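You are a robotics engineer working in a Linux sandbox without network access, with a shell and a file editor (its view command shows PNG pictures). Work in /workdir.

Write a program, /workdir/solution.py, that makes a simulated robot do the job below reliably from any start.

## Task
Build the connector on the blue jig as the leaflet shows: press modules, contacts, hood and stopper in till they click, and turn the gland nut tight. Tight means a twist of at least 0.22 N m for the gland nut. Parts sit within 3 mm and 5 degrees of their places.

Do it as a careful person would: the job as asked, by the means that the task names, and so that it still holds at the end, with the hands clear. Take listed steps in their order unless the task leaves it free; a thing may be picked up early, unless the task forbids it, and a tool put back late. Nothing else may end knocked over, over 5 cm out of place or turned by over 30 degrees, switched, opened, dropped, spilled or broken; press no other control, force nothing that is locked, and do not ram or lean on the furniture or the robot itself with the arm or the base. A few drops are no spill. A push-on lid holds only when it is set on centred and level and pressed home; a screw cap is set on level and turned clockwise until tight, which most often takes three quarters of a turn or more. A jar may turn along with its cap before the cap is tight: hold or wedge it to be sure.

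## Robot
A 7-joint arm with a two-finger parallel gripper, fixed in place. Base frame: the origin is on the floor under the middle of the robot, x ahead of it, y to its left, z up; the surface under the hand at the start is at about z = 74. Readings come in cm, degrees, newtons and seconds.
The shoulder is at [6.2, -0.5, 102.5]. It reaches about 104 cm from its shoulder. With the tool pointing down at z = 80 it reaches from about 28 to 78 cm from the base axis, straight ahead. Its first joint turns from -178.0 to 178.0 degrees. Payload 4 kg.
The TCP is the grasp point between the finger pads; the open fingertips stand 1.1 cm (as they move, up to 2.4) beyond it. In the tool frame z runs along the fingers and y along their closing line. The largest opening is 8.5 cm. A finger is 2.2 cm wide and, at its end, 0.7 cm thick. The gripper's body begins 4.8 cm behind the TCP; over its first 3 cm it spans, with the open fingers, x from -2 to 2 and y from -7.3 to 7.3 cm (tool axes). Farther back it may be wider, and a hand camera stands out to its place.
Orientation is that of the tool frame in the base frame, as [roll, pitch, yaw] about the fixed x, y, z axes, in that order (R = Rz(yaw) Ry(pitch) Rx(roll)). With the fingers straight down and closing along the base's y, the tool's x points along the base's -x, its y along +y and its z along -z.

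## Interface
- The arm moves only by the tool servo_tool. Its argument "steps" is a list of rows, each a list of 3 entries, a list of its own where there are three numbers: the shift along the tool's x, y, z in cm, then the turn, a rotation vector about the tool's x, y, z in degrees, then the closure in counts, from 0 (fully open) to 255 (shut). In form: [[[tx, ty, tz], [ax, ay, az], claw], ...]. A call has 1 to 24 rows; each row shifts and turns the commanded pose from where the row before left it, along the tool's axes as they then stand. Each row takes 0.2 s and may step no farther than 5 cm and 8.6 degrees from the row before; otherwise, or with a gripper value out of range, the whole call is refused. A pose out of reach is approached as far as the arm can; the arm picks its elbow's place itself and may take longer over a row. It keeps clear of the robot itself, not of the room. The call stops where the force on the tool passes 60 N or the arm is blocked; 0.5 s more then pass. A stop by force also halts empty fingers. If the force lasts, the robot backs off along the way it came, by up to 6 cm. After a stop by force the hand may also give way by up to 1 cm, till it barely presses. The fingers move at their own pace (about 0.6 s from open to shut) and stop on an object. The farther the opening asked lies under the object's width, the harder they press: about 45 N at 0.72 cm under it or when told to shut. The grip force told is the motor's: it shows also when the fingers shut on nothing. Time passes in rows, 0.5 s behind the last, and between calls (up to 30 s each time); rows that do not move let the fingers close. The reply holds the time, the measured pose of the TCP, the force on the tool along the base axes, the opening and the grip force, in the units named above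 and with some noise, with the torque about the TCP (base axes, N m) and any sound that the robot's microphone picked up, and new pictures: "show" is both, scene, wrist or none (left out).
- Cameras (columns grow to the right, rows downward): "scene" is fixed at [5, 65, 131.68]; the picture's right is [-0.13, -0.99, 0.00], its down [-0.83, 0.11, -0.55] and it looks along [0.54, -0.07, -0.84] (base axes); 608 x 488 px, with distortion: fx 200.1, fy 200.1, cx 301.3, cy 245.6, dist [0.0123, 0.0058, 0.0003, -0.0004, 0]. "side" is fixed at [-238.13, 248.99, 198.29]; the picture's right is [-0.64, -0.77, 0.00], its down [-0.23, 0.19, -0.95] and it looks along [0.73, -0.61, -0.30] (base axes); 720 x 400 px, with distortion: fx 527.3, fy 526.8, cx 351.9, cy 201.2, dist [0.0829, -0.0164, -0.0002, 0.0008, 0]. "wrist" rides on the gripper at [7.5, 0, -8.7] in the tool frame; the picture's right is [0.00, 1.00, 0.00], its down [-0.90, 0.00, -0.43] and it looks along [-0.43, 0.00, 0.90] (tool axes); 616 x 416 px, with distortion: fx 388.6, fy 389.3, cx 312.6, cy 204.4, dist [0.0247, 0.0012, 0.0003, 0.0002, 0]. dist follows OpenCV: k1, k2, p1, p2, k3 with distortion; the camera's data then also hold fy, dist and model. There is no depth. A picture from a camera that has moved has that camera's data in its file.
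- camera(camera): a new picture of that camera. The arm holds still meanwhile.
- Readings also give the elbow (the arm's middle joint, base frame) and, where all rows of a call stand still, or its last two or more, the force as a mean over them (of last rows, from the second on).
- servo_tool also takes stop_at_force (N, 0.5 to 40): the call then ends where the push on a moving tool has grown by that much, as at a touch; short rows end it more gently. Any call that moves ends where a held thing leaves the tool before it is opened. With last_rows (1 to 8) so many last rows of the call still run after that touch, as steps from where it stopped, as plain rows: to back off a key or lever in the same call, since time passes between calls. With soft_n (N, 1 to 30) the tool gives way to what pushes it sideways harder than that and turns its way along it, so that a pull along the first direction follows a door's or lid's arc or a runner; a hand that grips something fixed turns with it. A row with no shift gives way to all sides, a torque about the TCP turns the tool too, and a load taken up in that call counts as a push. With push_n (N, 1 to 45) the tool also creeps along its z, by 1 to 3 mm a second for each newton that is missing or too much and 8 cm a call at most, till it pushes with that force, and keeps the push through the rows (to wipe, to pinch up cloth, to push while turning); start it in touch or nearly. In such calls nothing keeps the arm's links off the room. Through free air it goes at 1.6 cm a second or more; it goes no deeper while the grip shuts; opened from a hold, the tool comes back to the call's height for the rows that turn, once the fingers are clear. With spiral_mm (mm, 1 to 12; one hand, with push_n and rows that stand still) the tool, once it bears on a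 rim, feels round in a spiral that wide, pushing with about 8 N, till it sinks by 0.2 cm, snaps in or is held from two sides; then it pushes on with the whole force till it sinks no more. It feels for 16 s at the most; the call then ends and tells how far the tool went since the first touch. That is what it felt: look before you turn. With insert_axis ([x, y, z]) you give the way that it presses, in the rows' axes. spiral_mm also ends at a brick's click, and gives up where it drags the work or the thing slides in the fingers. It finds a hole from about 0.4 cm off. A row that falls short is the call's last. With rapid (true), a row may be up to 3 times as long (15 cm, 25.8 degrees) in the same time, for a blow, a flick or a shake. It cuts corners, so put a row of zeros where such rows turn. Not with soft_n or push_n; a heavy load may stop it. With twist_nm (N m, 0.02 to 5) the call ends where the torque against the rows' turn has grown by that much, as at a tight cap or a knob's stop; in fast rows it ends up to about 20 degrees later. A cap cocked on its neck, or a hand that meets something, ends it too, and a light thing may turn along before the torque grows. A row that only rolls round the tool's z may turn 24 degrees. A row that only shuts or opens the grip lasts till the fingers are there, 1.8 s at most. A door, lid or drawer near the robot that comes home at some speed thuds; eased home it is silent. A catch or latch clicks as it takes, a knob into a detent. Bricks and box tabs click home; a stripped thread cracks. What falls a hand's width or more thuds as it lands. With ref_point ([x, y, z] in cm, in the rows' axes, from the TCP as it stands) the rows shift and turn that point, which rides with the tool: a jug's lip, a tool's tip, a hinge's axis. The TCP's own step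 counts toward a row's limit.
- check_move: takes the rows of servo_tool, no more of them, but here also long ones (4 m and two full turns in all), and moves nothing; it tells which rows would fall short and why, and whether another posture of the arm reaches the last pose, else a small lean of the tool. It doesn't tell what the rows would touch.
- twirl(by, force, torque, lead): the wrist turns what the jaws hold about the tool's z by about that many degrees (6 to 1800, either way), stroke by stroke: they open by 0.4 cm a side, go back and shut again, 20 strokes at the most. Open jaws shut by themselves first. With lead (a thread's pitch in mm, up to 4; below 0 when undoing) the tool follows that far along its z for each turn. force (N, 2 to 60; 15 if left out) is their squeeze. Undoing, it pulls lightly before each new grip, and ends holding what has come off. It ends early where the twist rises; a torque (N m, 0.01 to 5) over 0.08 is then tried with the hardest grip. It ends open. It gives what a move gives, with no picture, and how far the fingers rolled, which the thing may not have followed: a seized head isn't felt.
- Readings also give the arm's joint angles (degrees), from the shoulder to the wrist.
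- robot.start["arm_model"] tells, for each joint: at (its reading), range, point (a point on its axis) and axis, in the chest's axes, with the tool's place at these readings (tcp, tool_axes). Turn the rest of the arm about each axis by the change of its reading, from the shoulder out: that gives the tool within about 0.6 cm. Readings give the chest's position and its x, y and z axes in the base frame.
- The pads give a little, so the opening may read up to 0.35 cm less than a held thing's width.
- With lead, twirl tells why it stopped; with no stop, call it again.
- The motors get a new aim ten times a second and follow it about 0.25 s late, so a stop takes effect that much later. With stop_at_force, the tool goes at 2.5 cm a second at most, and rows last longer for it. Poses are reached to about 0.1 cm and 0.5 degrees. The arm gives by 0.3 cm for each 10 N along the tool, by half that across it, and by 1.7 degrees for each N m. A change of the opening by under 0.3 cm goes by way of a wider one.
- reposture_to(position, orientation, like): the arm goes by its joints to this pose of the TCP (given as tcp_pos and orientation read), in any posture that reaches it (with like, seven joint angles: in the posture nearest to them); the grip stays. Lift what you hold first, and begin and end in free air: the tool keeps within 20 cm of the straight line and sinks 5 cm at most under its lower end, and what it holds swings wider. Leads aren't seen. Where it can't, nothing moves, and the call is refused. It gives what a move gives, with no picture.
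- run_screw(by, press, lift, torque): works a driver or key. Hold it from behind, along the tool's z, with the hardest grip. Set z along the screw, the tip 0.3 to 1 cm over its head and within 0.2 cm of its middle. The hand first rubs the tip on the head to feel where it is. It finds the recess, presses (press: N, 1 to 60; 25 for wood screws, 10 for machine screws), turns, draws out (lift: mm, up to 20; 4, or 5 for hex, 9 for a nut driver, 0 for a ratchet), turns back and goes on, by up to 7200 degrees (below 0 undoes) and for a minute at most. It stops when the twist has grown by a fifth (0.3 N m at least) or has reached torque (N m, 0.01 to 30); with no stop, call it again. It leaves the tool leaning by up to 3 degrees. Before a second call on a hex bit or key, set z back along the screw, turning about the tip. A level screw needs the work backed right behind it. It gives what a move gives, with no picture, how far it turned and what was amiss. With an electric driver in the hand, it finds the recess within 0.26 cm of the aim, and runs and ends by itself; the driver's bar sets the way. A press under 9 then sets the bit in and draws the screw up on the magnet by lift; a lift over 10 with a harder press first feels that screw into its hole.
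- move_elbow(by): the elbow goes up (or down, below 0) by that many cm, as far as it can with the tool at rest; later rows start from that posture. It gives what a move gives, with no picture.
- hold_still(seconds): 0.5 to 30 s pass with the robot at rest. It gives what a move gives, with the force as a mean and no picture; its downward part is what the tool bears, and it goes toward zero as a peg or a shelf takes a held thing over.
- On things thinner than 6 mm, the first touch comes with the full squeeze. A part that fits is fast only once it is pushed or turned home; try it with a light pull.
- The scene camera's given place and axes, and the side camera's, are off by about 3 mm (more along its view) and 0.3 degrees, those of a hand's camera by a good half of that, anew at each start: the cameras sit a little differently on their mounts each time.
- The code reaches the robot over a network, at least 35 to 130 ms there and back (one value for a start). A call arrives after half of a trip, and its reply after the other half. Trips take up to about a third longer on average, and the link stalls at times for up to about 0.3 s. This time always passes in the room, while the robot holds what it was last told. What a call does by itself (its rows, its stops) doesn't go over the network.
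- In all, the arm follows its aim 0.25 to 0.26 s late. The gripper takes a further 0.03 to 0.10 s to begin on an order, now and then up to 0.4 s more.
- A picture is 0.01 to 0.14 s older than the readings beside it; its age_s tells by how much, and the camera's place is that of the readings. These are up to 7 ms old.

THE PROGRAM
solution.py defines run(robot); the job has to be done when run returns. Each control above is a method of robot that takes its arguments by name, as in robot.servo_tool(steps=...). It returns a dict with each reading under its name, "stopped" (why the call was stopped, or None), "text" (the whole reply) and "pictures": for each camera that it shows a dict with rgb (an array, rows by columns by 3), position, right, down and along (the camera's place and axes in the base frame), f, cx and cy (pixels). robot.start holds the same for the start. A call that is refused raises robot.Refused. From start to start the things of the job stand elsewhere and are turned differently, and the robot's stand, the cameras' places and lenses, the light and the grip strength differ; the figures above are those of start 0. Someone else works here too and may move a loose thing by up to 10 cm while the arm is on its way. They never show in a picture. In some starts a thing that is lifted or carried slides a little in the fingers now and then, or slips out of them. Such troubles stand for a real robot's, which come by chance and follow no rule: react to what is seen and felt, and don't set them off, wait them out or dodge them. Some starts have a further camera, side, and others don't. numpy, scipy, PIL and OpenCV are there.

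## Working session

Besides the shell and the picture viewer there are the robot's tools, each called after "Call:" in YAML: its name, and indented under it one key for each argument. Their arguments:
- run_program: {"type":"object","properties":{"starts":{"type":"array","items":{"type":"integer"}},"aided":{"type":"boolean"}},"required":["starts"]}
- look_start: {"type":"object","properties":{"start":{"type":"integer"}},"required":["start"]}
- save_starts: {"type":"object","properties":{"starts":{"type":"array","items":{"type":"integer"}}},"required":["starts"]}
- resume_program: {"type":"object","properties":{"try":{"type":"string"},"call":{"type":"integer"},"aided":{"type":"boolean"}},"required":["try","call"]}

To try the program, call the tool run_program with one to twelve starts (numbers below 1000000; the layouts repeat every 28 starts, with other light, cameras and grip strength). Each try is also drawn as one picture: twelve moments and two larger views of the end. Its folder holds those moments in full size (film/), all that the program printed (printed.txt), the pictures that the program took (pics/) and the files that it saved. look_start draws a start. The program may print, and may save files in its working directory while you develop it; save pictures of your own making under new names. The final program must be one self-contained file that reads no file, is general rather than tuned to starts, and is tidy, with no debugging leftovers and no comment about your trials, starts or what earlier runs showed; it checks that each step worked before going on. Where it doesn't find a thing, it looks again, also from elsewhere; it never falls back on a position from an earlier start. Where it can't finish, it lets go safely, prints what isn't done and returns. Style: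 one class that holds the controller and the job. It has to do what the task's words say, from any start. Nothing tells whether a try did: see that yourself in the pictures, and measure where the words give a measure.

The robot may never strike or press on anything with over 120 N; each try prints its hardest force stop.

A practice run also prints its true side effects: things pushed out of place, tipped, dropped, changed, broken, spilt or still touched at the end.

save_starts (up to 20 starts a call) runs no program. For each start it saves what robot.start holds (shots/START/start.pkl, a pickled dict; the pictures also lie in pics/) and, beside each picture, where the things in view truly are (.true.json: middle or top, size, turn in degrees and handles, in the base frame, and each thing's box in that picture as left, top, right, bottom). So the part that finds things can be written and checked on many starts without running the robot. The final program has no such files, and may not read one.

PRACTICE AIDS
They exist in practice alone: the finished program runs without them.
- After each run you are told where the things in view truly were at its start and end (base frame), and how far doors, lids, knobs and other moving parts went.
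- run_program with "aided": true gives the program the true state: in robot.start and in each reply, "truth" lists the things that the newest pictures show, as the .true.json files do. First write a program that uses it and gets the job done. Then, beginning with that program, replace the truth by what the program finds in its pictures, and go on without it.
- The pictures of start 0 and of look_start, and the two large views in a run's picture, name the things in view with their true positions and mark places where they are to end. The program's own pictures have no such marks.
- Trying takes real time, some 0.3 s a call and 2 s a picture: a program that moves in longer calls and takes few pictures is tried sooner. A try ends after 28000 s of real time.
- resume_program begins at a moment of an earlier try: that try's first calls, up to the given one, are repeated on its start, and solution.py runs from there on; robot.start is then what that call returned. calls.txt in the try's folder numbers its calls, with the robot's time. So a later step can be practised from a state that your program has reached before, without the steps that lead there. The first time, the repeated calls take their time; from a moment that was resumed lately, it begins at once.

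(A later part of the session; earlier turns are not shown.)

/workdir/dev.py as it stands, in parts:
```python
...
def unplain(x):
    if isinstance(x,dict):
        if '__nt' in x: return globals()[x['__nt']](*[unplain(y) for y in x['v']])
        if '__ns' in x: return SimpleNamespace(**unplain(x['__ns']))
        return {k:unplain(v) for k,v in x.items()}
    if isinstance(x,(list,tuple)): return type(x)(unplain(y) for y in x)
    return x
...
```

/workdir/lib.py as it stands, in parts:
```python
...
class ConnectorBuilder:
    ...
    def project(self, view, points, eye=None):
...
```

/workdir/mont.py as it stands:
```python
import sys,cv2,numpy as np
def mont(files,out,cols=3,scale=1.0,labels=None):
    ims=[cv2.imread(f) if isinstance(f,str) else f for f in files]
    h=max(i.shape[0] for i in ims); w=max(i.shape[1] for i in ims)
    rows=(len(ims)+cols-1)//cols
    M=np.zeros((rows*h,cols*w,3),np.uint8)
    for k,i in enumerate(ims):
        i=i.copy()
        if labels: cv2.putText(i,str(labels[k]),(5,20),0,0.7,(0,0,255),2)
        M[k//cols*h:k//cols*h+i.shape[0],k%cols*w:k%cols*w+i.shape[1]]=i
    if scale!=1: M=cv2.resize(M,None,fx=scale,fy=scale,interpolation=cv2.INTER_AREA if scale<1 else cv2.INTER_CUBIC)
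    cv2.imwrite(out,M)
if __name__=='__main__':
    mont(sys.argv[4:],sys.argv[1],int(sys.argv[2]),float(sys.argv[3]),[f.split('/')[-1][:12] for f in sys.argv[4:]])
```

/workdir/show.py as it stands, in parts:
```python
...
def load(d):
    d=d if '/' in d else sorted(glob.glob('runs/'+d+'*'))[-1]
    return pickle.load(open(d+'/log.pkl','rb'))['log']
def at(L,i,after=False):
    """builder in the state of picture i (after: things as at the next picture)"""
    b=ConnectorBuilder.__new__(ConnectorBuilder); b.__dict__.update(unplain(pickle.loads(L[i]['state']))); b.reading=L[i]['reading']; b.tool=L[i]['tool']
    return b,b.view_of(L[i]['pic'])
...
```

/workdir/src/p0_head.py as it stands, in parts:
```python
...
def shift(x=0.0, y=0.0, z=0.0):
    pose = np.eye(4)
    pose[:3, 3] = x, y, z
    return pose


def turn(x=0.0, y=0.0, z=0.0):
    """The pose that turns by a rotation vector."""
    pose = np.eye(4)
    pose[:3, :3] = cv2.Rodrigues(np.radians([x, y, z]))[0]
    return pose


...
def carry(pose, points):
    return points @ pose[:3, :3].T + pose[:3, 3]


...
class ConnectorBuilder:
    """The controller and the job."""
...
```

Call:
run_program:
  starts: [1,3,4,5,6,7,8,10,11,12]
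  aided: true

```text
start 1: the program ran to its end; ended at 781 s after 406 calls; force stops 0; side effects: none; picture: runs/027_start1/film.png
truly, at the start (base frame, cm): connector jig middle [25.8, 29.8, 75.4], turned -22.0 degrees; connector housing middle [60.7, 1.2, 78.1], turned -43.0 degrees; housing gasket middle [54.9, -5.1, 76.5], turned -43.0 degrees; rubber grommet middle [9.1, 59.0, 78.0], turned -45.0 degrees; orange module middle [18.3, 48.3, 79.0], turned 12.0 degrees; power contact middle [5.4, 55.3, 76.7], turned -45.0 degrees; white module middle [12.7, 62.6, 79.0], turned -45.0 degrees; power contact middle [5.4, 47.9, 76.7], turned -45.0 degrees; power contact middle [9.1, 51.6, 76.7], turned -45.0 degrees; blue module middle [20.9, 55.8, 79.0], turned -135.0 degrees; power contact middle [9.1, 44.3, 76.7], turned -45.0 degrees; power contact middle [12.7, 47.9, 76.7], turned -45.0 degrees; green module middle [16.4, 59.0, 79.0], turned -45.0 degrees; power contact middle [12.7, 40.6, 76.7], turned -45.0 degrees; power contact middle [16.4, 44.3, 76.7], turned -45.0 degrees; connector hood middle [66.6, 7.5, 80.2], turned -43.0 degrees
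truly, at the end (base frame, cm): connector jig middle [25.8, 29.8, 75.4], turned -22.0 degrees; connector housing middle [25.8, 29.8, 77.3], turned -22.0 degrees; housing gasket middle [25.8, 29.7, 78.1], turned -22.0 degrees; orange module middle [21.4, 31.5, 78.3], turned -23.0 degrees; white module middle [24.3, 30.4, 78.3], turned 158.0 degrees; green module middle [30.2, 28.0, 78.3], turned 158.0 degrees; connector hood middle [25.8, 29.8, 82.5], turned -22.0 degrees; gland nut middle [25.8, 29.8, 86.8], turned -80.0 degrees; gland stopper middle [25.8, 29.8, 87.9], turned 34.0 degrees; connector leaflet middle [46.2, 39.0, 87.3], turned -44.0 degrees; connector parts block middle [12.6, 51.6, 75.6], turned -45.0 degrees
done

start 3: the program ran to its end; ended at 271 s after 119 calls; force stops 0; side effects: none; picture: runs/027_start3/film.png
truly, at the start (base frame, cm): connector jig middle [44.8, 32.5, 75.4], turned -97.0 degrees; connector housing middle [60.9, 18.6, 76.5], turned 22.0 degrees; housing gasket middle [68.3, 5.3, 76.5], turned -47.0 degrees; rubber grommet middle [23.1, 68.7, 78.0], turned -45.0 degrees; orange module middle [34.2, 65.0, 79.0], turned -45.0 degrees; power contact middle [15.8, 61.3, 76.7], turned -45.0 degrees; power contact middle [19.5, 65.0, 76.7], turned -45.0 degrees; white module middle [26.8, 72.4, 79.0], turned -45.0 degrees; power contact middle [19.5, 57.6, 76.7], turned -45.0 degrees; power contact middle [23.2, 61.3, 76.7], turned -45.0 degrees; blue module middle [37.9, 61.4, 79.0], turned -45.0 degrees; power contact middle [23.2, 54.0, 76.7], turned -45.0 degrees; power contact middle [26.9, 57.7, 76.7], turned -45.0 degrees; green module middle [30.5, 68.7, 79.0], turned -45.0 degrees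; power contact middle [26.9, 50.3, 76.7], turned -45.0 degrees; power contact middle [30.6, 54.0, 76.7], turned -45.0 degrees
truly, at the end (base frame, cm): connector jig middle [44.5, 32.8, 75.4], turned -99.0 degrees; connector housing middle [44.5, 32.9, 77.3], turned 81.0 degrees; housing gasket middle [44.5, 32.9, 78.1], turned 80.0 degrees; rubber grommet middle [23.1, 68.7, 78.0], turned -45.0 degrees; orange module middle [45.3, 37.5, 78.3], turned -99.0 degrees; power contact middle [15.8, 61.3, 76.7], turned -45.0 degrees; power contact middle [19.5, 65.0, 76.7], turned -45.0 degrees; white module middle [26.8, 72.4, 79.0], turned -45.0 degrees; power contact middle [19.5, 57.6, 76.7], turned -45.0 degrees; power contact middle [23.2, 61.3, 76.7], turned -45.0 degrees; blue module middle [37.9, 61.4, 79.0], turned -45.0 degrees; power contact middle [23.2, 54.0, 76.7], turned -45.0 degrees; power contact middle [26.9, 57.7, 76.7], turned -45.0 degrees; green module middle [30.5, 68.7, 79.0], turned -45.0 degrees; power contact middle [26.9, 50.3, 76.7], turned -45.0 degrees; power contact middle [30.6, 54.0, 76.7], turned -45.0 degrees
Trying again: stopped on the way: stopped in row 19: the held thing left the tool; the commanded pose is now the measured one
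Trying again: the orange is not home
Traceback (most recent call last):
  File "solution.py", line 1220, in make_fast
    raise Trouble(f"the {name} is not home")
<run_path>.Trouble: the orange is not home

During handling of the above exception, another exception occurred:

Traceback (most recent call last):
  File "solution.py", line 1321, in back_off
    if 'not home' in t: raise RuntimeError(t)
                        ^^^^^^^^^^^^^^^^^^^^^
RuntimeError: the orange is not home

start 4: the program ran to its end; ended at 869 s after 466 calls; force stops 0; side effects: none; picture: runs/027_start4/film.png
truly, at the start (base frame, cm): connector jig middle [45.0, 17.3, 75.4], turned 14.0 degrees; connector housing middle [70.9, 6.6, 78.1], turned -54.0 degrees; housing gasket middle [63.9, 1.6, 76.5], turned -54.0 degrees; orange module middle [26.3, 55.1, 79.0], turned -44.0 degrees; white module middle [18.8, 62.3, 79.0], turned -44.0 degrees; blue module middle [27.3, 47.9, 79.0], turned -133.0 degrees; green module middle [22.6, 58.7, 79.0], turned -44.0 degrees; connector hood middle [77.9, 11.7, 80.2], turned -54.0 degrees; gland nut middle [20.8, 53.2, 78.0], turned -44.0 degrees; connector leaflet middle [54.3, 40.0, 87.3], turned -46.0 degrees; connector parts block middle [19.0, 51.3, 75.6], turned -44.0 degrees
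truly, at the end (base frame, cm): connector jig middle [45.0, 17.3, 75.4], turned 14.0 degrees; connector housing middle [45.0, 17.3, 77.3], turned 14.0 degrees; housing gasket middle [45.0, 17.3, 78.1], turned 14.0 degrees; orange module middle [40.4, 16.1, 78.3], turned -166.0 degrees; white module middle [43.5, 16.9, 78.3], turned -166.0 degrees; blue module middle [46.5, 17.7, 78.3], turned -166.0 degrees; connector hood middle [45.0, 17.3, 82.5], turned 14.0 degrees; gland nut middle [45.0, 17.3, 86.8], turned -104.0 degrees
Trying again: the stopper is not to be found
Trying again: the stopper is not to be found
Trying again: the stopper is not to be found
Trying again: the stopper is not to be found
Traceback (most recent call last):
  File "solution.py", line 1254, in do_step
    raise Trouble(f"the {sort} could not be fitted")
<run_path>.Trouble: the stopper could not be fitted

start 5: the program ran to its end; ended at 209 s after 103 calls; force stops 0; side effects: none; picture: runs/027_start5/film.png
truly, at the start (base frame, cm): connector jig middle [33.1, 40.3, 75.4], turned -44.0 degrees; connector housing middle [70.3, 20.3, 78.1], turned -32.0 degrees; housing gasket middle [65.7, 13.0, 76.5], turned -32.0 degrees; rubber grommet middle [9.6, 71.4, 78.0], turned -41.0 degrees; orange module middle [20.9, 68.4, 79.0], turned -41.0 degrees; power contact middle [2.8, 63.6, 76.7], turned -41.0 degrees; power contact middle [6.2, 67.5, 76.7], turned -41.0 degrees; white module middle [13.0, 75.3, 79.0], turned -41.0 degrees; power contact middle [6.7, 60.2, 76.7], turned -41.0 degrees; power contact middle [10.1, 64.1, 76.7], turned -41.0 degrees; blue module middle [19.1, 62.2, 79.0], turned 51.0 degrees; power contact middle [10.6, 56.7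, 76.7], turned -41.0 degrees; power contact middle [14.0, 60.6, 76.7], turned -41.0 degrees; green module middle [17.0, 71.9, 79.0], turned -41.0 degrees; power contact middle [14.5, 53.3, 76.7], turned -41.0 degrees; power contact middle [17.9, 57.2, 76.7], turned -41.0 degrees
truly, at the end (base frame, cm): connector jig middle [33.1, 40.3, 75.4], turned -44.0 degrees; connector housing middle [33.1, 40.3, 77.3], turned 136.0 degrees; housing gasket middle [33.0, 40.3, 78.1], turned 136.0 degrees; white module middle [13.0, 75.3, 79.0], turned -41.0 degrees; blue module middle [19.1, 62.2, 79.0], turned 51.0 degrees; green module middle [17.0, 71.9, 79.0], turned -41.0 degrees; connector hood middle [83.8, 31.0, 78.5], turned -51.0 degrees; gland nut middle [15.5, 66.3, 78.0], turned -41.0 degrees
Trying again: the orange is not home
Traceback (most recent call last):
  File "solution.py", line 1220, in make_fast
    raise Trouble(f"the {name} is not home")
<run_path>.Trouble: the orange is not home

During handling of the above exception, another exception occurred:

Traceback (most recent call last):
  File "solution.py", line 1321, in back_off
    if 'not home' in t: raise RuntimeError(t)
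                        ^^^^^^^^^^^^^^^^^^^^^
RuntimeError: the orange is not home

start 6: the program ran to its end; ended at 211 s after 103 calls; force stops 0; side effects: none; picture: runs/027_start6/film.png
truly, at the start (base frame, cm): connector jig middle [37.3, 32.6, 75.4], turned -140.0 degrees; connector housing middle [49.9, 15.7, 75.9], turned 73.0 degrees; housing gasket middle [69.3, 3.7, 76.5], turned -38.0 degrees; orange module middle [27.6, 56.8, 79.0], turned -47.0 degrees; white module middle [20.5, 64.4, 79.0], turned -47.0 degrees; blue module middle [31.1, 53.0, 79.0], turned -47.0 degrees; green module middle [24.0, 60.6, 79.0], turned -47.0 degrees; connector hood middle [90.2, 14.9, 78.6], turned -97.0 degrees; gland nut middle [22.0, 55.1, 78.0], turned -47.0 degrees; connector shell rest middle [74.6, 10.5, 75.1], turned -38.0 degrees
truly, at the end (base frame, cm): connector jig middle [37.3, 32.6, 75.4], turned -140.0 degrees; connector housing middle [37.3, 32.6, 77.3], turned 40.0 degrees; housing gasket middle [37.3, 32.6, 78.1], turned 40.0 degrees; orange module middle [40.9, 35.7, 78.3], turned -140.0 degrees; white module middle [20.5, 64.4, 79.0], turned -47.0 degrees; blue module middle [31.1, 53.0, 79.0], turned -47.0 degrees; green module middle [24.0, 60.6, 79.0], turned -47.0 degrees; connector hood middle [90.2, 14.9, 78.6], turned -97.0 degrees; gland nut middle [22.0, 55.1, 78.0], turned -47.0 degrees
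Trying again: the orange is not home
Traceback (most recent call last):
  File "solution.py", line 1220, in make_fast
    raise Trouble(f"the {name} is not home")
<run_path>.Trouble: the orange is not home

During handling of the above exception, another exception occurred:

Traceback (most recent call last):
  File "solution.py", line 1321, in back_off
    if 'not home' in t: raise RuntimeError(t)
                        ^^^^^^^^^^^^^^^^^^^^^
RuntimeError: the orange is not home

start 7: the program ran to its end; ended at 842 s after 425 calls; force stops 0; side effects: none; picture: runs/027_start7/film.png
truly, at the start (base frame, cm): connector jig middle [41.2, 6.3, 75.4], turned 74.0 degrees; connector housing middle [55.4, -24.5, 78.1], turned -85.0 degrees; housing gasket middle [46.9, -25.2, 76.5], turned -85.0 degrees; rubber grommet middle [52.5, 53.8, 78.0], turned -90.0 degrees; orange module middle [57.8, 43.4, 79.0], turned -90.0 degrees; power contact middle [42.1, 53.7, 76.7], turned -90.0 degrees; power contact middle [47.3, 53.7, 76.7], turned -90.0 degrees; white module middle [57.7, 53.8, 79.0], turned -90.0 degrees; power contact middle [42.2, 48.5, 76.7], turned -90.0 degrees; power contact middle [47.4, 48.5, 76.7], turned -90.0 degrees; blue module middle [57.8, 38.2, 79.0], turned -90.0 degrees; power contact middle [42.2, 43.3, 76.7], turned -90.0 degrees; power contact middle [47.4, 43.3, 76.7], turned -90.0 degrees; green module middle [57.8, 48.6, 79.0], turned -90.0 degrees; power contact middle [42.2, 38.1, 76.7], turned -90.0 degrees; power contact middle [47.4, 38.1, 76.7], turned -90.0 degrees
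truly, at the end (base frame, cm): connector jig middle [41.2, 6.3, 75.4], turned 74.0 degrees; connector housing middle [41.2, 6.3, 77.3], turned 74.0 degrees; housing gasket middle [41.3, 6.3, 78.1], turned 74.0 degrees; orange module middle [39.9, 1.8, 78.3], turned -106.0 degrees; white module middle [40.8, 4.8, 78.3], turned -106.0 degrees; blue module middle [41.7, 7.8, 78.3], turned -106.0 degrees; green module middle [42.5, 10.9, 78.3], turned -106.0 degrees; connector hood middle [41.2, 6.3, 82.5], turned 74.0 degrees; gland nut middle [41.2, 6.3, 86.8], turned -134.0 degrees; gland stopper middle [63.0, 37.3, 75.3], turned -38.0 degrees
Trying again: no way to hold the stopper
Trying again: no way to hold the stopper
Trying again: no way to hold the stopper
Trying again: no way to hold the stopper
Traceback (most recent call last):
  File "solution.py", line 1254, in do_step
    raise Trouble(f"the {sort} could not be fitted")
<run_path>.Trouble: the stopper could not be fitted

start 8: the program ran to its end; ended at 240 s after 107 calls; force stops 0; side effects: none; picture: runs/027_start8/film.png
truly, at the start (base frame, cm): connector jig middle [45.5, 24.7, 75.4], turned -147.0 degrees; connector housing middle [66.4, 7.7, 78.1], turned -38.0 degrees; housing gasket middle [61.1, 1.0, 76.5], turned -38.0 degrees; orange module middle [24.6, 61.6, 79.0], turned -43.0 degrees; white module middle [17.0, 68.7, 79.0], turned -43.0 degrees; blue module middle [25.9, 55.8, 79.0], turned -140.0 degrees; green module middle [20.8, 65.1, 79.0], turned -43.0 degrees; connector hood middle [75.7, 20.2, 78.0], turned -46.0 degrees; gland nut middle [19.1, 59.6, 78.0], turned -43.0 degrees; gland stopper middle [27.9, 38.5, 75.3], turned 35.0 degrees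; connector leaflet middle [54.4, 47.3, 87.3], turned -45.0 degrees; connector parts block middle [17.3, 57.7, 75.6], turned -43.0 degrees; connector shell rest middle [66.4, 7.7, 75.1], turned -38.0 degrees
truly, at the end (base frame, cm): connector jig middle [45.5, 24.7, 75.4], turned -147.0 degrees; connector housing middle [40.4, 33.3, 76.7], turned 33.0 degrees; housing gasket middle [61.1, 1.0, 76.5], turned -38.0 degrees; orange module middle [24.6, 61.6, 79.0], turned -43.0 degrees; white module middle [17.0, 68.7, 79.0], turned -43.0 degrees; blue module middle [25.9, 55.8, 79.0], turned -140.0 degrees; green module middle [20.8, 65.1, 79.0], turned -43.0 degrees; connector hood middle [75.7, 20.2, 78.0], turned -46.0 degrees; gland nut middle [19.1, 59.6, 78.0], turned -43.0 degrees
Trying again: stopped on the way up: stopped in row 3: the held thing left the tool; the commanded pose is now the measured one
Trying again: stopped on the way: stopped in row 6: the held thing left the tool; the commanded pose is now the measured one
Trying again: the housing is not to be found
Trying again: the housing is not to be found
Traceback (most recent call last):
  File "solution.py", line 1254, in do_step
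    raise Trouble(f"the {sort} could not be fitted")
<run_path>.Trouble: the housing could not be fitted

start 10: the program ran to its end; ended at 217 s after 108 calls; force stops 0; side effects: none; picture: runs/027_start10/film.png
truly, at the start (base frame, cm): connector jig middle [37.2, -3.8, 75.4], turned 120.0 degrees; connector housing middle [46.5, -30.2, 78.1], turned -101.0 degrees; housing gasket middle [38.1, -28.6, 76.5], turned -101.0 degrees; rubber grommet middle [47.4, 47.3, 78.0], turned -101.0 degrees; orange module middle [50.5, 36.1, 79.0], turned -101.0 degrees; power contact middle [42.3, 48.4, 76.7], turned -101.0 degrees; white module middle [52.5, 46.3, 79.0], turned -101.0 degrees; power contact middle [41.3, 43.3, 76.7], turned -101.0 degrees; blue module middle [49.4, 31.0, 79.0], turned -101.0 degrees; power contact middle [40.3, 38.2, 76.7], turned -101.0 degrees; green module middle [51.5, 41.2, 79.0], turned -101.0 degrees; power contact middle [39.2, 33.1, 76.7], turned -101.0 degrees; connector hood middle [62.6, -36.7, 78.7], turned 118.0 degrees; gland nut middle [45.9, 39.7, 78.0], turned -101.0 degrees; gland stopper middle [43.0, 10.5, 75.3], turned 28.0 degrees; connector parts block middle [43.3, 40.2, 75.6], turned -101.0 degrees
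truly, at the end (base frame, cm): connector jig middle [37.2, -3.8, 75.4], turned 120.0 degrees; connector housing middle [37.2, -3.8, 77.3], turned -60.0 degrees; white module middle [52.5, 46.3, 79.0], turned -101.0 degrees; blue module middle [49.4, 31.0, 79.0], turned -101.0 degrees; green module middle [51.5, 41.2, 79.0], turned -101.0 degrees; connector hood middle [62.6, -36.7, 78.7], turned 118.0 degrees
Trying again: the orange is not home
Traceback (most recent call last):
  File "solution.py", line 1220, in make_fast
    raise Trouble(f"the {name} is not home")
<run_path>.Trouble: the orange is not home

During handling of the above exception, another exception occurred:

Traceback (most recent call last):
  File "solution.py", line 1321, in back_off
    if 'not home' in t: raise RuntimeError(t)
                        ^^^^^^^^^^^^^^^^^^^^^
RuntimeError: the orange is not home

start 11: the program ran to its end; ended at 229 s after 108 calls; force stops 0; side effects: none; picture: runs/027_start11/film.png
truly, at the start (base frame, cm): connector jig middle [31.5, 38.5, 75.4], turned -45.0 degrees; connector housing middle [59.2, 15.6, 78.1], turned -54.0 degrees; housing gasket middle [52.3, 10.5, 76.5], turned -54.0 degrees; rubber grommet middle [6.2, 74.9, 78.0], turned -43.0 degrees; orange module middle [17.3, 71.6, 79.0], turned -43.0 degrees; power contact middle [-0.9, 67.3, 76.7], turned -43.0 degrees; power contact middle [2.6, 71.1, 76.7], turned -43.0 degrees; white module middle [9.7, 78.7, 79.0], turned -43.0 degrees; power contact middle [2.9, 63.7, 76.7], turned -43.0 degrees; power contact middle [6.4, 67.5, 76.7], turned -43.0 degrees; blue module middle [15.6, 65.9, 79.0], turned -107.0 degrees; power contact middle [6.7,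 60.2, 76.7], turned -43.0 degrees; power contact middle [10.2, 64.0, 76.7], turned -43.0 degrees; green module middle [13.5, 75.2, 79.0], turned -43.0 degrees; power contact middle [10.5, 56.7, 76.7], turned -43.0 degrees; power contact middle [14.1, 60.5, 76.7], turned -43.0 degrees
truly, at the end (base frame, cm): connector jig middle [31.5, 38.5, 75.4], turned -45.0 degrees; connector housing middle [31.5, 38.5, 77.3], turned 135.0 degrees; housing gasket middle [31.5, 38.6, 78.1], turned 135.0 degrees; rubber grommet middle [6.2, 74.9, 78.0], turned -43.0 degrees; orange module middle [28.1, 41.8, 78.3], turned -45.0 degrees; power contact middle [-0.9, 67.3, 76.7], turned -43.0 degrees; power contact middle [2.6, 71.1, 76.7], turned -43.0 degrees; white module middle [9.7, 78.7, 79.0], turned -43.0 degrees; power contact middle [2.9, 63.7, 76.7], turned -43.0 degrees; power contact middle [6.4, 67.5, 76.7], turned -43.0 degrees; blue module middle [15.6, 65.9, 79.0], turned -107.0 degrees; power contact middle [6.7, 60.2, 76.7], turned -43.0 degrees; power contact middle [10.2, 64.0, 76.7], turned -43.0 degrees; green module middle [13.5, 75.2, 79.0], turned -43.0 degrees; power contact middle [10.5, 56.7, 76.7], turned -43.0 degrees; power contact middle [14.1, 60.5, 76.7], turned -43.0 degrees
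Trying again: the orange is not home
Traceback (most recent call last):
  File "solution.py", line 1220, in make_fast
    raise Trouble(f"the {name} is not home")
<run_path>.Trouble: the orange is not home

During handling of the above exception, another exception occurred:

Traceback (most recent call last):
  File "solution.py", line 1321, in back_off
    if 'not home' in t: raise RuntimeError(t)
                        ^^^^^^^^^^^^^^^^^^^^^
RuntimeError: the orange is not home

start 12: the program ran to its end; ended at 869 s after 439 calls; force stops 0; side effects: none; picture: runs/027_start12/film.png
truly, at the start (base frame, cm): connector jig middle [39.1, 36.5, 75.4], turned 122.0 degrees; connector housing middle [59.1, 19.3, 78.1], turned -42.0 degrees; housing gasket middle [53.3, 12.9, 76.5], turned -42.0 degrees; rubber grommet middle [5.9, 73.6, 78.0], turned -36.0 degrees; orange module middle [17.3, 65.4, 79.0], turned 42.0 degrees; power contact middle [-0.2, 65.1, 76.7], turned -36.0 degrees; power contact middle [2.8, 69.4, 76.7], turned -36.0 degrees; white module middle [8.9, 77.8, 79.0], turned -36.0 degrees; power contact middle [4.0, 62.1, 76.7], turned -36.0 degrees; power contact middle [7.1, 66.3, 76.7], turned -36.0 degrees; blue module middle [21.6, 68.7, 79.0], turned -36.0 degrees; power contact middle [8.3, 59.1, 76.7], turned -36.0 degrees; power contact middle [11.3, 63.3, 76.7], turned -36.0 degrees; green module middle [13.1, 74.8, 79.0], turned -36.0 degrees; connector hood middle [64.8, 25.7, 80.2], turned -42.0 degrees; gland nut middle [12.2, 69.1, 78.0], turned -36.0 degrees
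truly, at the end (base frame, cm): connector jig middle [38.9, 36.5, 75.4], turned 122.0 degrees; connector housing middle [39.0, 36.5, 77.3], turned 122.0 degrees; housing gasket middle [38.9, 36.4, 78.1], turned 122.0 degrees; orange module middle [41.5, 32.5, 78.3], turned 122.0 degrees; white module middle [39.8, 35.1, 78.3], turned -58.0 degrees; blue module middle [38.1, 37.8, 78.3], turned -58.0 degrees; green module middle [36.5, 40.5, 78.3], turned -58.0 degrees; connector hood middle [39.0, 36.5, 82.5], turned 122.0 degrees; gland nut middle [39.0, 36.5, 86.8], turned -93.0 degrees; gland stopper middle [39.0, 36.5, 87.9], turned 11.0 degrees; connector leaflet middle [47.3, 54.3, 87.3], turned -45.0 degrees; connector shell rest middle [59.1, 19.3, 75.1], turned -42.0 degrees
done
```

```bash
cd /workdir; for s in 5 6 11; do echo "=== $s"; sed -n '/CK 16/,/TROUBLE/p' runs/027_start$s/trace.txt | tail -17 | cut -c1-170; done; python show.py runs/027_start5 raw lies_on 'housing look_at' && cp tmp/a.png tmp/b.png; ls tmp pics | head -80
```

```text
=== 5
  #81 servo 1  p[29.81, 43.47, 84.06] f[0.2, 0.2, -0.2] tq-0.02 w3.63 j3 -19.2 j7 63.2   
  #82 servo 12 {'stop_at_force': 16} p[29.77, 43.55, 81.52] f[-0.3, -0.9, 2.1] tq-0.01 w3.63 j3 -18.5 j7 62.3   
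  #83 servo 1  p[29.75, 43.54, 81.5] f[-0.8, -0.6, 1.0] tq0.0 w4.33 j3 -18.5 j7 62.3   
 inserted left 1.08 clicked False
  #84 servo 4  p[29.7, 43.48, 85.21] f[1.0, -0.9, 0.0] tq0.0 w4.33 j3 -19.8 j7 63.1   
  #85 servo 1  p[29.69, 43.47, 85.18] f[0.1, 0.2, 0.3] tq-0.01 w0.0 j3 -19.8 j7 63.1   
  #86 servo 1  p[29.8, 43.54, 84.94] f[0.0, -0.1, 0.7] tq-0.01 w0.0 j3 -18.9 j7 61.9   
  #87 servo 16 {'stop_at_force': 22} p[29.83, 43.62, 82.97] f[-0.5, -1.4, 3.3] tq0.0 w0.0 j3 -18.5 j7 61.0 stopped in row 16: TOUCH  
  #88 servo 2  p[29.84, 43.56, 84.98] f[0.3, -1.0, 0.0] tq0.03 w0.0 j3 -19.2 j7 61.6   
 pressed left 0.02 clicked False
  #89 servo 1  p[29.84, 43.59, 84.12] f[-0.6, 0.5, -0.2] tq0.0 w0.0 j3 -19.0 j7 61.3   
  #90 servo 1  p[29.85, 43.59, 84.17] f[-0.5, 0.8, -0.1] tq0.0 w0.0 j3 -19.0 j7 61.3   
  #91 servo 1  p[29.83, 43.54, 83.79] f[0.9, -0.4, 0.1] tq0.0 w0.0 j3 -19.0 j7 61.4   
  #92 servo 11 {'stop_at_force': 35} p[29.91, 43.49, 82.95] f[-3.0, -5.5, 22.7] tq-0.08 w0.0 j3 -18.7 j7 60.9   
  #93 servo 2  p[29.9, 43.5, 83.79] f[0.0, -0.6, -0.8] tq0.01 w0.0 j3 -19.2 j7 61.3   
 pressed left -0.00 clicked False
 TROUBLE the orange is not home
=== 6
  #79 servo 1  p[40.77, 35.62, 84.24] f[0.0, 0.1, -0.2] tq0.01 w3.67 j3 -2.9 j7 -7.6   
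  #80 servo 13 {'stop_at_force': 16} p[40.8, 35.65, 81.5] f[1.5, 0.2, 0.3] tq0.03 w3.67 j3 -1.7 j7 -6.9   
  #81 servo 1  p[40.8, 35.65, 81.5] f[0.0, 0.0, 0.2] tq-0.03 w4.32 j3 -1.7 j7 -6.9   
 inserted left 0.96 clicked False
  #82 servo 4  p[40.84, 35.65, 85.13] f[0.0, -1.1, -0.6] tq0.0 w4.32 j3 -1.9 j7 -6.7   
  #83 servo 1  p[40.86, 35.64, 85.11] f[0.0, 0.5, 1.4] tq0.0 w0.01 j3 -1.9 j7 -6.8   
  #84 servo 1  p[40.75, 35.59, 84.78] f[-0.1, 0.6, -0.1] tq0.0 w0.01 j3 -2.1 j7 -6.5   
  #85 servo 16 {'stop_at_force': 22} p[40.71, 35.68, 82.95] f[-4.1, -4.8, 21.5] tq0.09 w0.01 j3 -2.1 j7 -6.6   
  #86 servo 2  p[40.67, 35.61, 83.79] f[-0.9, -0.5, 0.9] tq-0.02 w0.01 j3 -2.2 j7 -6.7   
 pressed left -0.01 clicked False
  #87 servo 1  p[40.68, 35.68, 84.14] f[0.3, 0.6, 0.7] tq-0.02 w0.01 j3 -2.2 j7 -6.7   
  #88 servo 1  p[40.68, 35.65, 84.16] f[0.6, -0.4, 1.0] tq0.03 w0.01 j3 -2.2 j7 -6.7   
  #89 servo 1  p[40.77, 35.56, 83.83] f[0.3, 0.3, 0.6] tq-0.01 w0.01 j3 -2.2 j7 -6.6   
  #90 servo 11 {'stop_at_force': 35} p[40.77, 35.57, 82.95] f[-4.2, -4.4, 22.8] tq0.06 w0.01 j3 -2.2 j7 -6.6   
  #91 servo 2  p[40.76, 35.6, 83.72] f[-0.9, 0.3, 0.6] tq-0.03 w0.01 j3 -2.3 j7 -6.7   
 pressed left -0.01 clicked False
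 TROUBLE the orange is not home
=== 11
  #84 servo 1  p[28.46, 41.61, 84.15] f[-0.9, -0.1, -0.2] tq0.01 w3.65 j3 -14.1 j7 77.8   
  #85 servo 12 {'stop_at_force': 16} p[28.41, 41.6, 81.79] f[-2.7, 1.5, 2.0] tq-0.07 w3.65 j3 -14.2 j7 78.1   
  #86 servo 1  p[28.42, 41.6, 81.77] f[-0.7, 0.0, -0.4] tq-0.04 w4.33 j3 -14.3 j7 78.0   
 inserted left 1.26 clicked False
  #87 servo 4  p[28.45, 41.63, 85.44] f[0.1, -0.7, 0.5] tq-0.02 w4.33 j3 -15.1 j7 77.6   
  #88 servo 1  p[28.47, 41.55, 85.42] f[0.5, 0.6, -0.6] tq0.0 w0.0 j3 -14.9 j7 77.4   
  #89 servo 2  p[28.24, 41.88, 85.14] f[0.5, 0.1, 0.3] tq-0.02 w0.0 j3 -8.9 j7 67.6   
  #90 servo 17 {'stop_at_force': 22} p[28.21, 42.0, 83.0] f[0.0, 0.0, 0.8] tq0.01 w0.0 j3 -8.9 j7 66.9 stopped in row 17: TOUCH  
  #91 servo 2  p[28.25, 41.87, 84.94] f[0.1, -0.2, -0.2] tq0.01 w0.0 j3 -9.5 j7 67.2   
 pressed left 0.04 clicked False
  #92 servo 1  p[28.27, 41.91, 84.18] f[0.6, 0.2, 0.0] tq-0.02 w0.0 j3 -9.4 j7 67.0   
  #93 servo 1  p[28.25, 41.91, 84.16] f[-0.7, 0.3, -0.2] tq-0.01 w0.0 j3 -9.4 j7 67.0   
  #94 servo 1  p[28.16, 41.81, 83.94] f[0.5, 0.4, -0.6] tq-0.02 w0.0 j3 -9.2 j7 66.7   
  #95 servo 11 {'stop_at_force': 35} p[28.21, 41.86, 82.95] f[-3.5, -4.9, 22.7] tq-0.01 w0.0 j3 -9.2 j7 66.4   
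  #96 servo 2  p[28.16, 41.78, 83.89] f[0.0, 0.5, -0.4] tq0.01 w0.0 j3 -9.6 j7 66.5   
 pressed left -0.01 clicked False
 TROUBLE the orange is not home
pics:

tmp:
a.png
a0.png
a5.png
b.png
col.pkl
m2.npy
o1.txt
o2.txt
```

View /workdir/tmp/b.png

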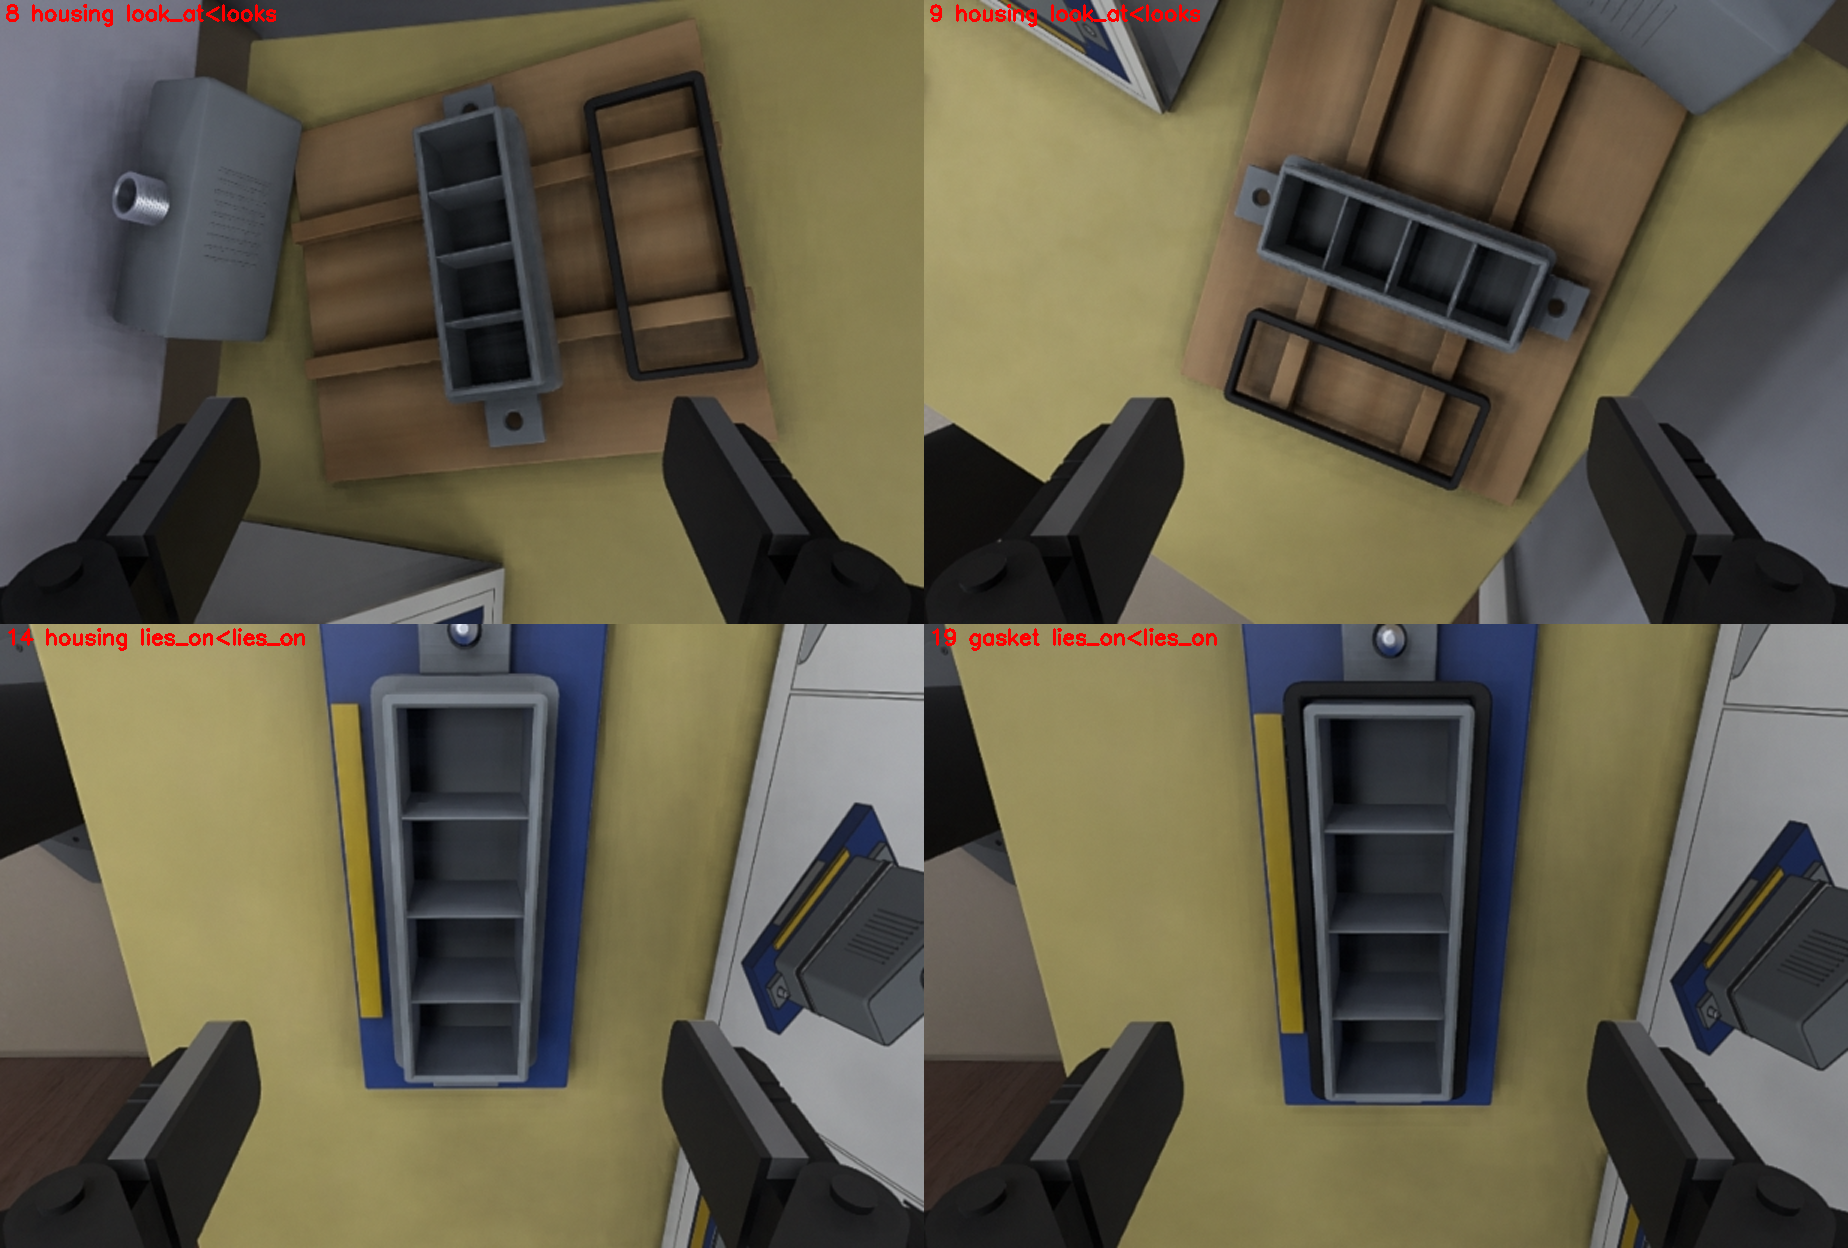

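```bash
cd /workdir && cat > t18.py <<'E'
from show import *
out=[];lab=[]
for s in (5,6,11,1,12,8,3):
    L=load(f'runs/027_start{s}')
    for i,l in enumerate(L):
        if l['tag'].startswith('housing look_at') and len([x for x in lab if x.startswith(f'{s} ')])<2:
            T=[t for t in l['truth'] if t['name']=='connector housing']
            if not T: continue
            b,v=at(L,i); c=np.array(T[0]['centre']); P=shift(*c)@turn(z=T[0]['yaw'])
            px=b.project(v,carry(P,np.array([[0,0,0],[9,0,0.]])))
            a=np.degrees(np.arctan2(*(px[1]-px[0])[::-1])); sc=260/np.linalg.norm(px[1]-px[0])
            Mx=cv2.getRotationMatrix2D(tuple(map(float,px[0])),a,sc); Mx[:,2]+=np.array([320,150])-px[0]
            im=cv2.warpAffine(l['pic']['rgb'][...,::-1],Mx,(640,300),flags=cv2.INTER_CUBIC)
            out.append(np.clip(im*1.6,0,255).astype(np.uint8)); lab.append(f'{s} {i}')
mont(out[:12],'tmp/b.png',3,1,lab)
E
python t18.py
```

```text
(no output)
```

View /workdir/tmp/b.png

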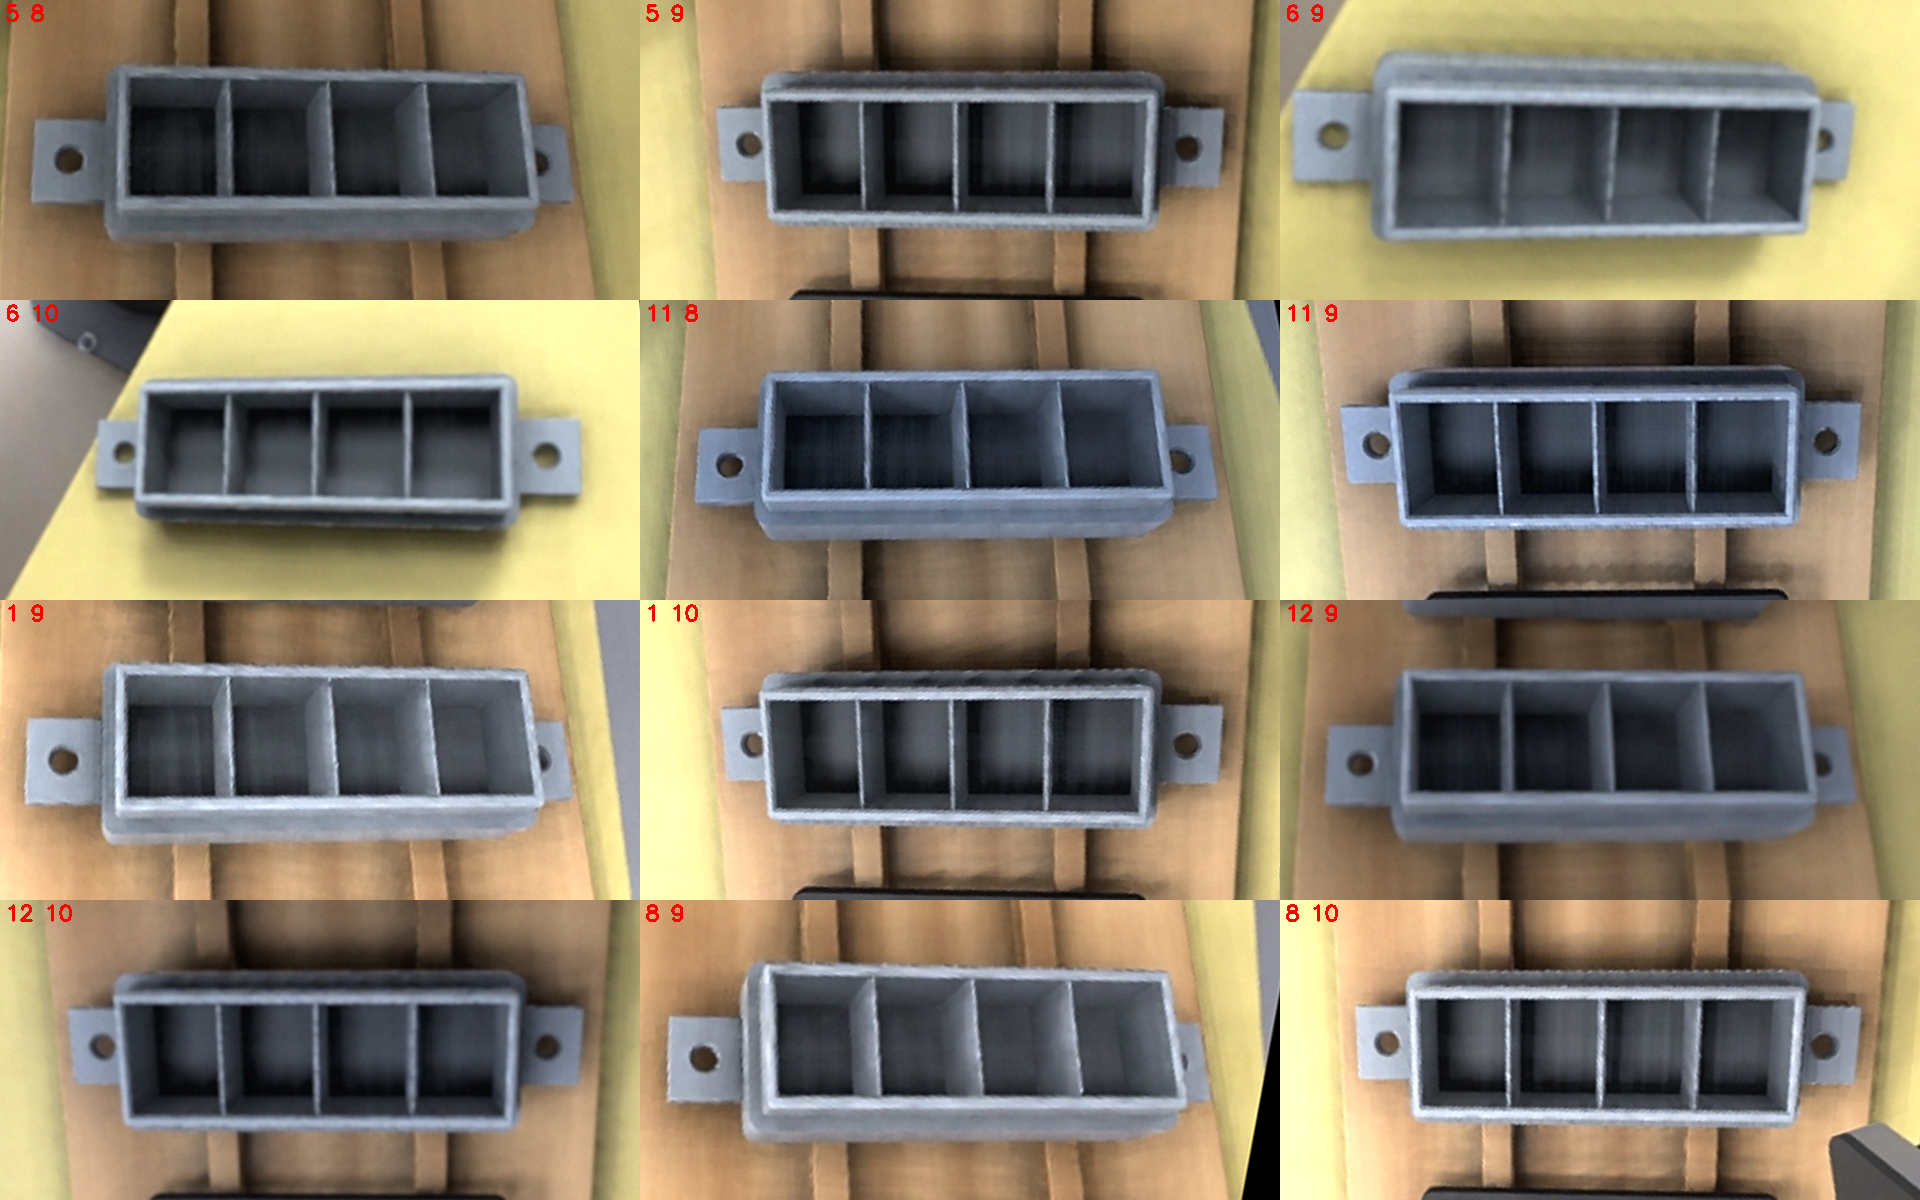

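```bash
cd /workdir && cat > t19.py <<'E'
from show import *
best=[]
import glob
for d in sorted(glob.glob('runs/02[37]_start*')):
    try: L=load(d)
    except Exception: continue
    for i,l in enumerate(L):
        if i<3: continue
        st=unplain(pickle.loads(l['state']))
        if 'leaflet' not in st['things']: continue
        b=ConnectorBuilder.__new__(ConnectorBuilder); b.__dict__.update(st); b.tool=l['tool']; b.reading=l['reading']
        v=SimpleNamespace(picture=l['pic'],tool=l['tool'])
        sh=b.things['leaflet'].pose
        for k,(x,y) in enumerate([(-15.7,24.5),(-5.2,24.5),(5.2,24.5),(15.7,24.5)]):
            P=b.project(v,carry(sh,np.array([[x-5,y-4,0],[x+5,y-4,0],[x+5,y+4,0],[x-5,y+4,0.]])))
            if (P>0).all() and (P<(616,416)).all(): best.append((k,cv2.contourArea(P.astype(np.float32)),d,i))
out=[];lab=[]
for k in range(4):
    for _,a,d,i in sorted([x for x in best if x[0]==k],key=lambda x:-x[1])[:2]:
        L=load(d); b,v=at(L,i); x=(-15.7,-5.2,5.2,15.7)[k]
        g=np.stack(np.meshgrid(np.linspace(x-5.5,x+5.5,480),np.linspace(29.7,18.7,480),[0.]),-1)[:,:,0]
        px=b.project(v,carry(b.things['leaflet'].pose,g)).astype(np.float32)
        out.append(cv2.remap(L[i]['pic']['rgb'][...,::-1].copy(),px,None,cv2.INTER_CUBIC)); lab.append(f'{d[5:]} {i} {a:.0f}')
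mont(out,'tmp/b.png',4,1,lab)
E
python t19.py; ls runs | head -30 | tr '\n' ' '
```

```text
002_start1 004_start2 005_start2 006_start2 007_start22 007_start6 008_start24 009_start2 010_start2 011_start2 012_start2 013_start2 014_start2 015_start0 015_start3 015_start6 015_start9 016_start1 016_start10 016_start11 016_start12 016_start13 016_start14 016_start15 016_start2 016_start4 016_start5 016_start7 016_start8 017_start1 
```

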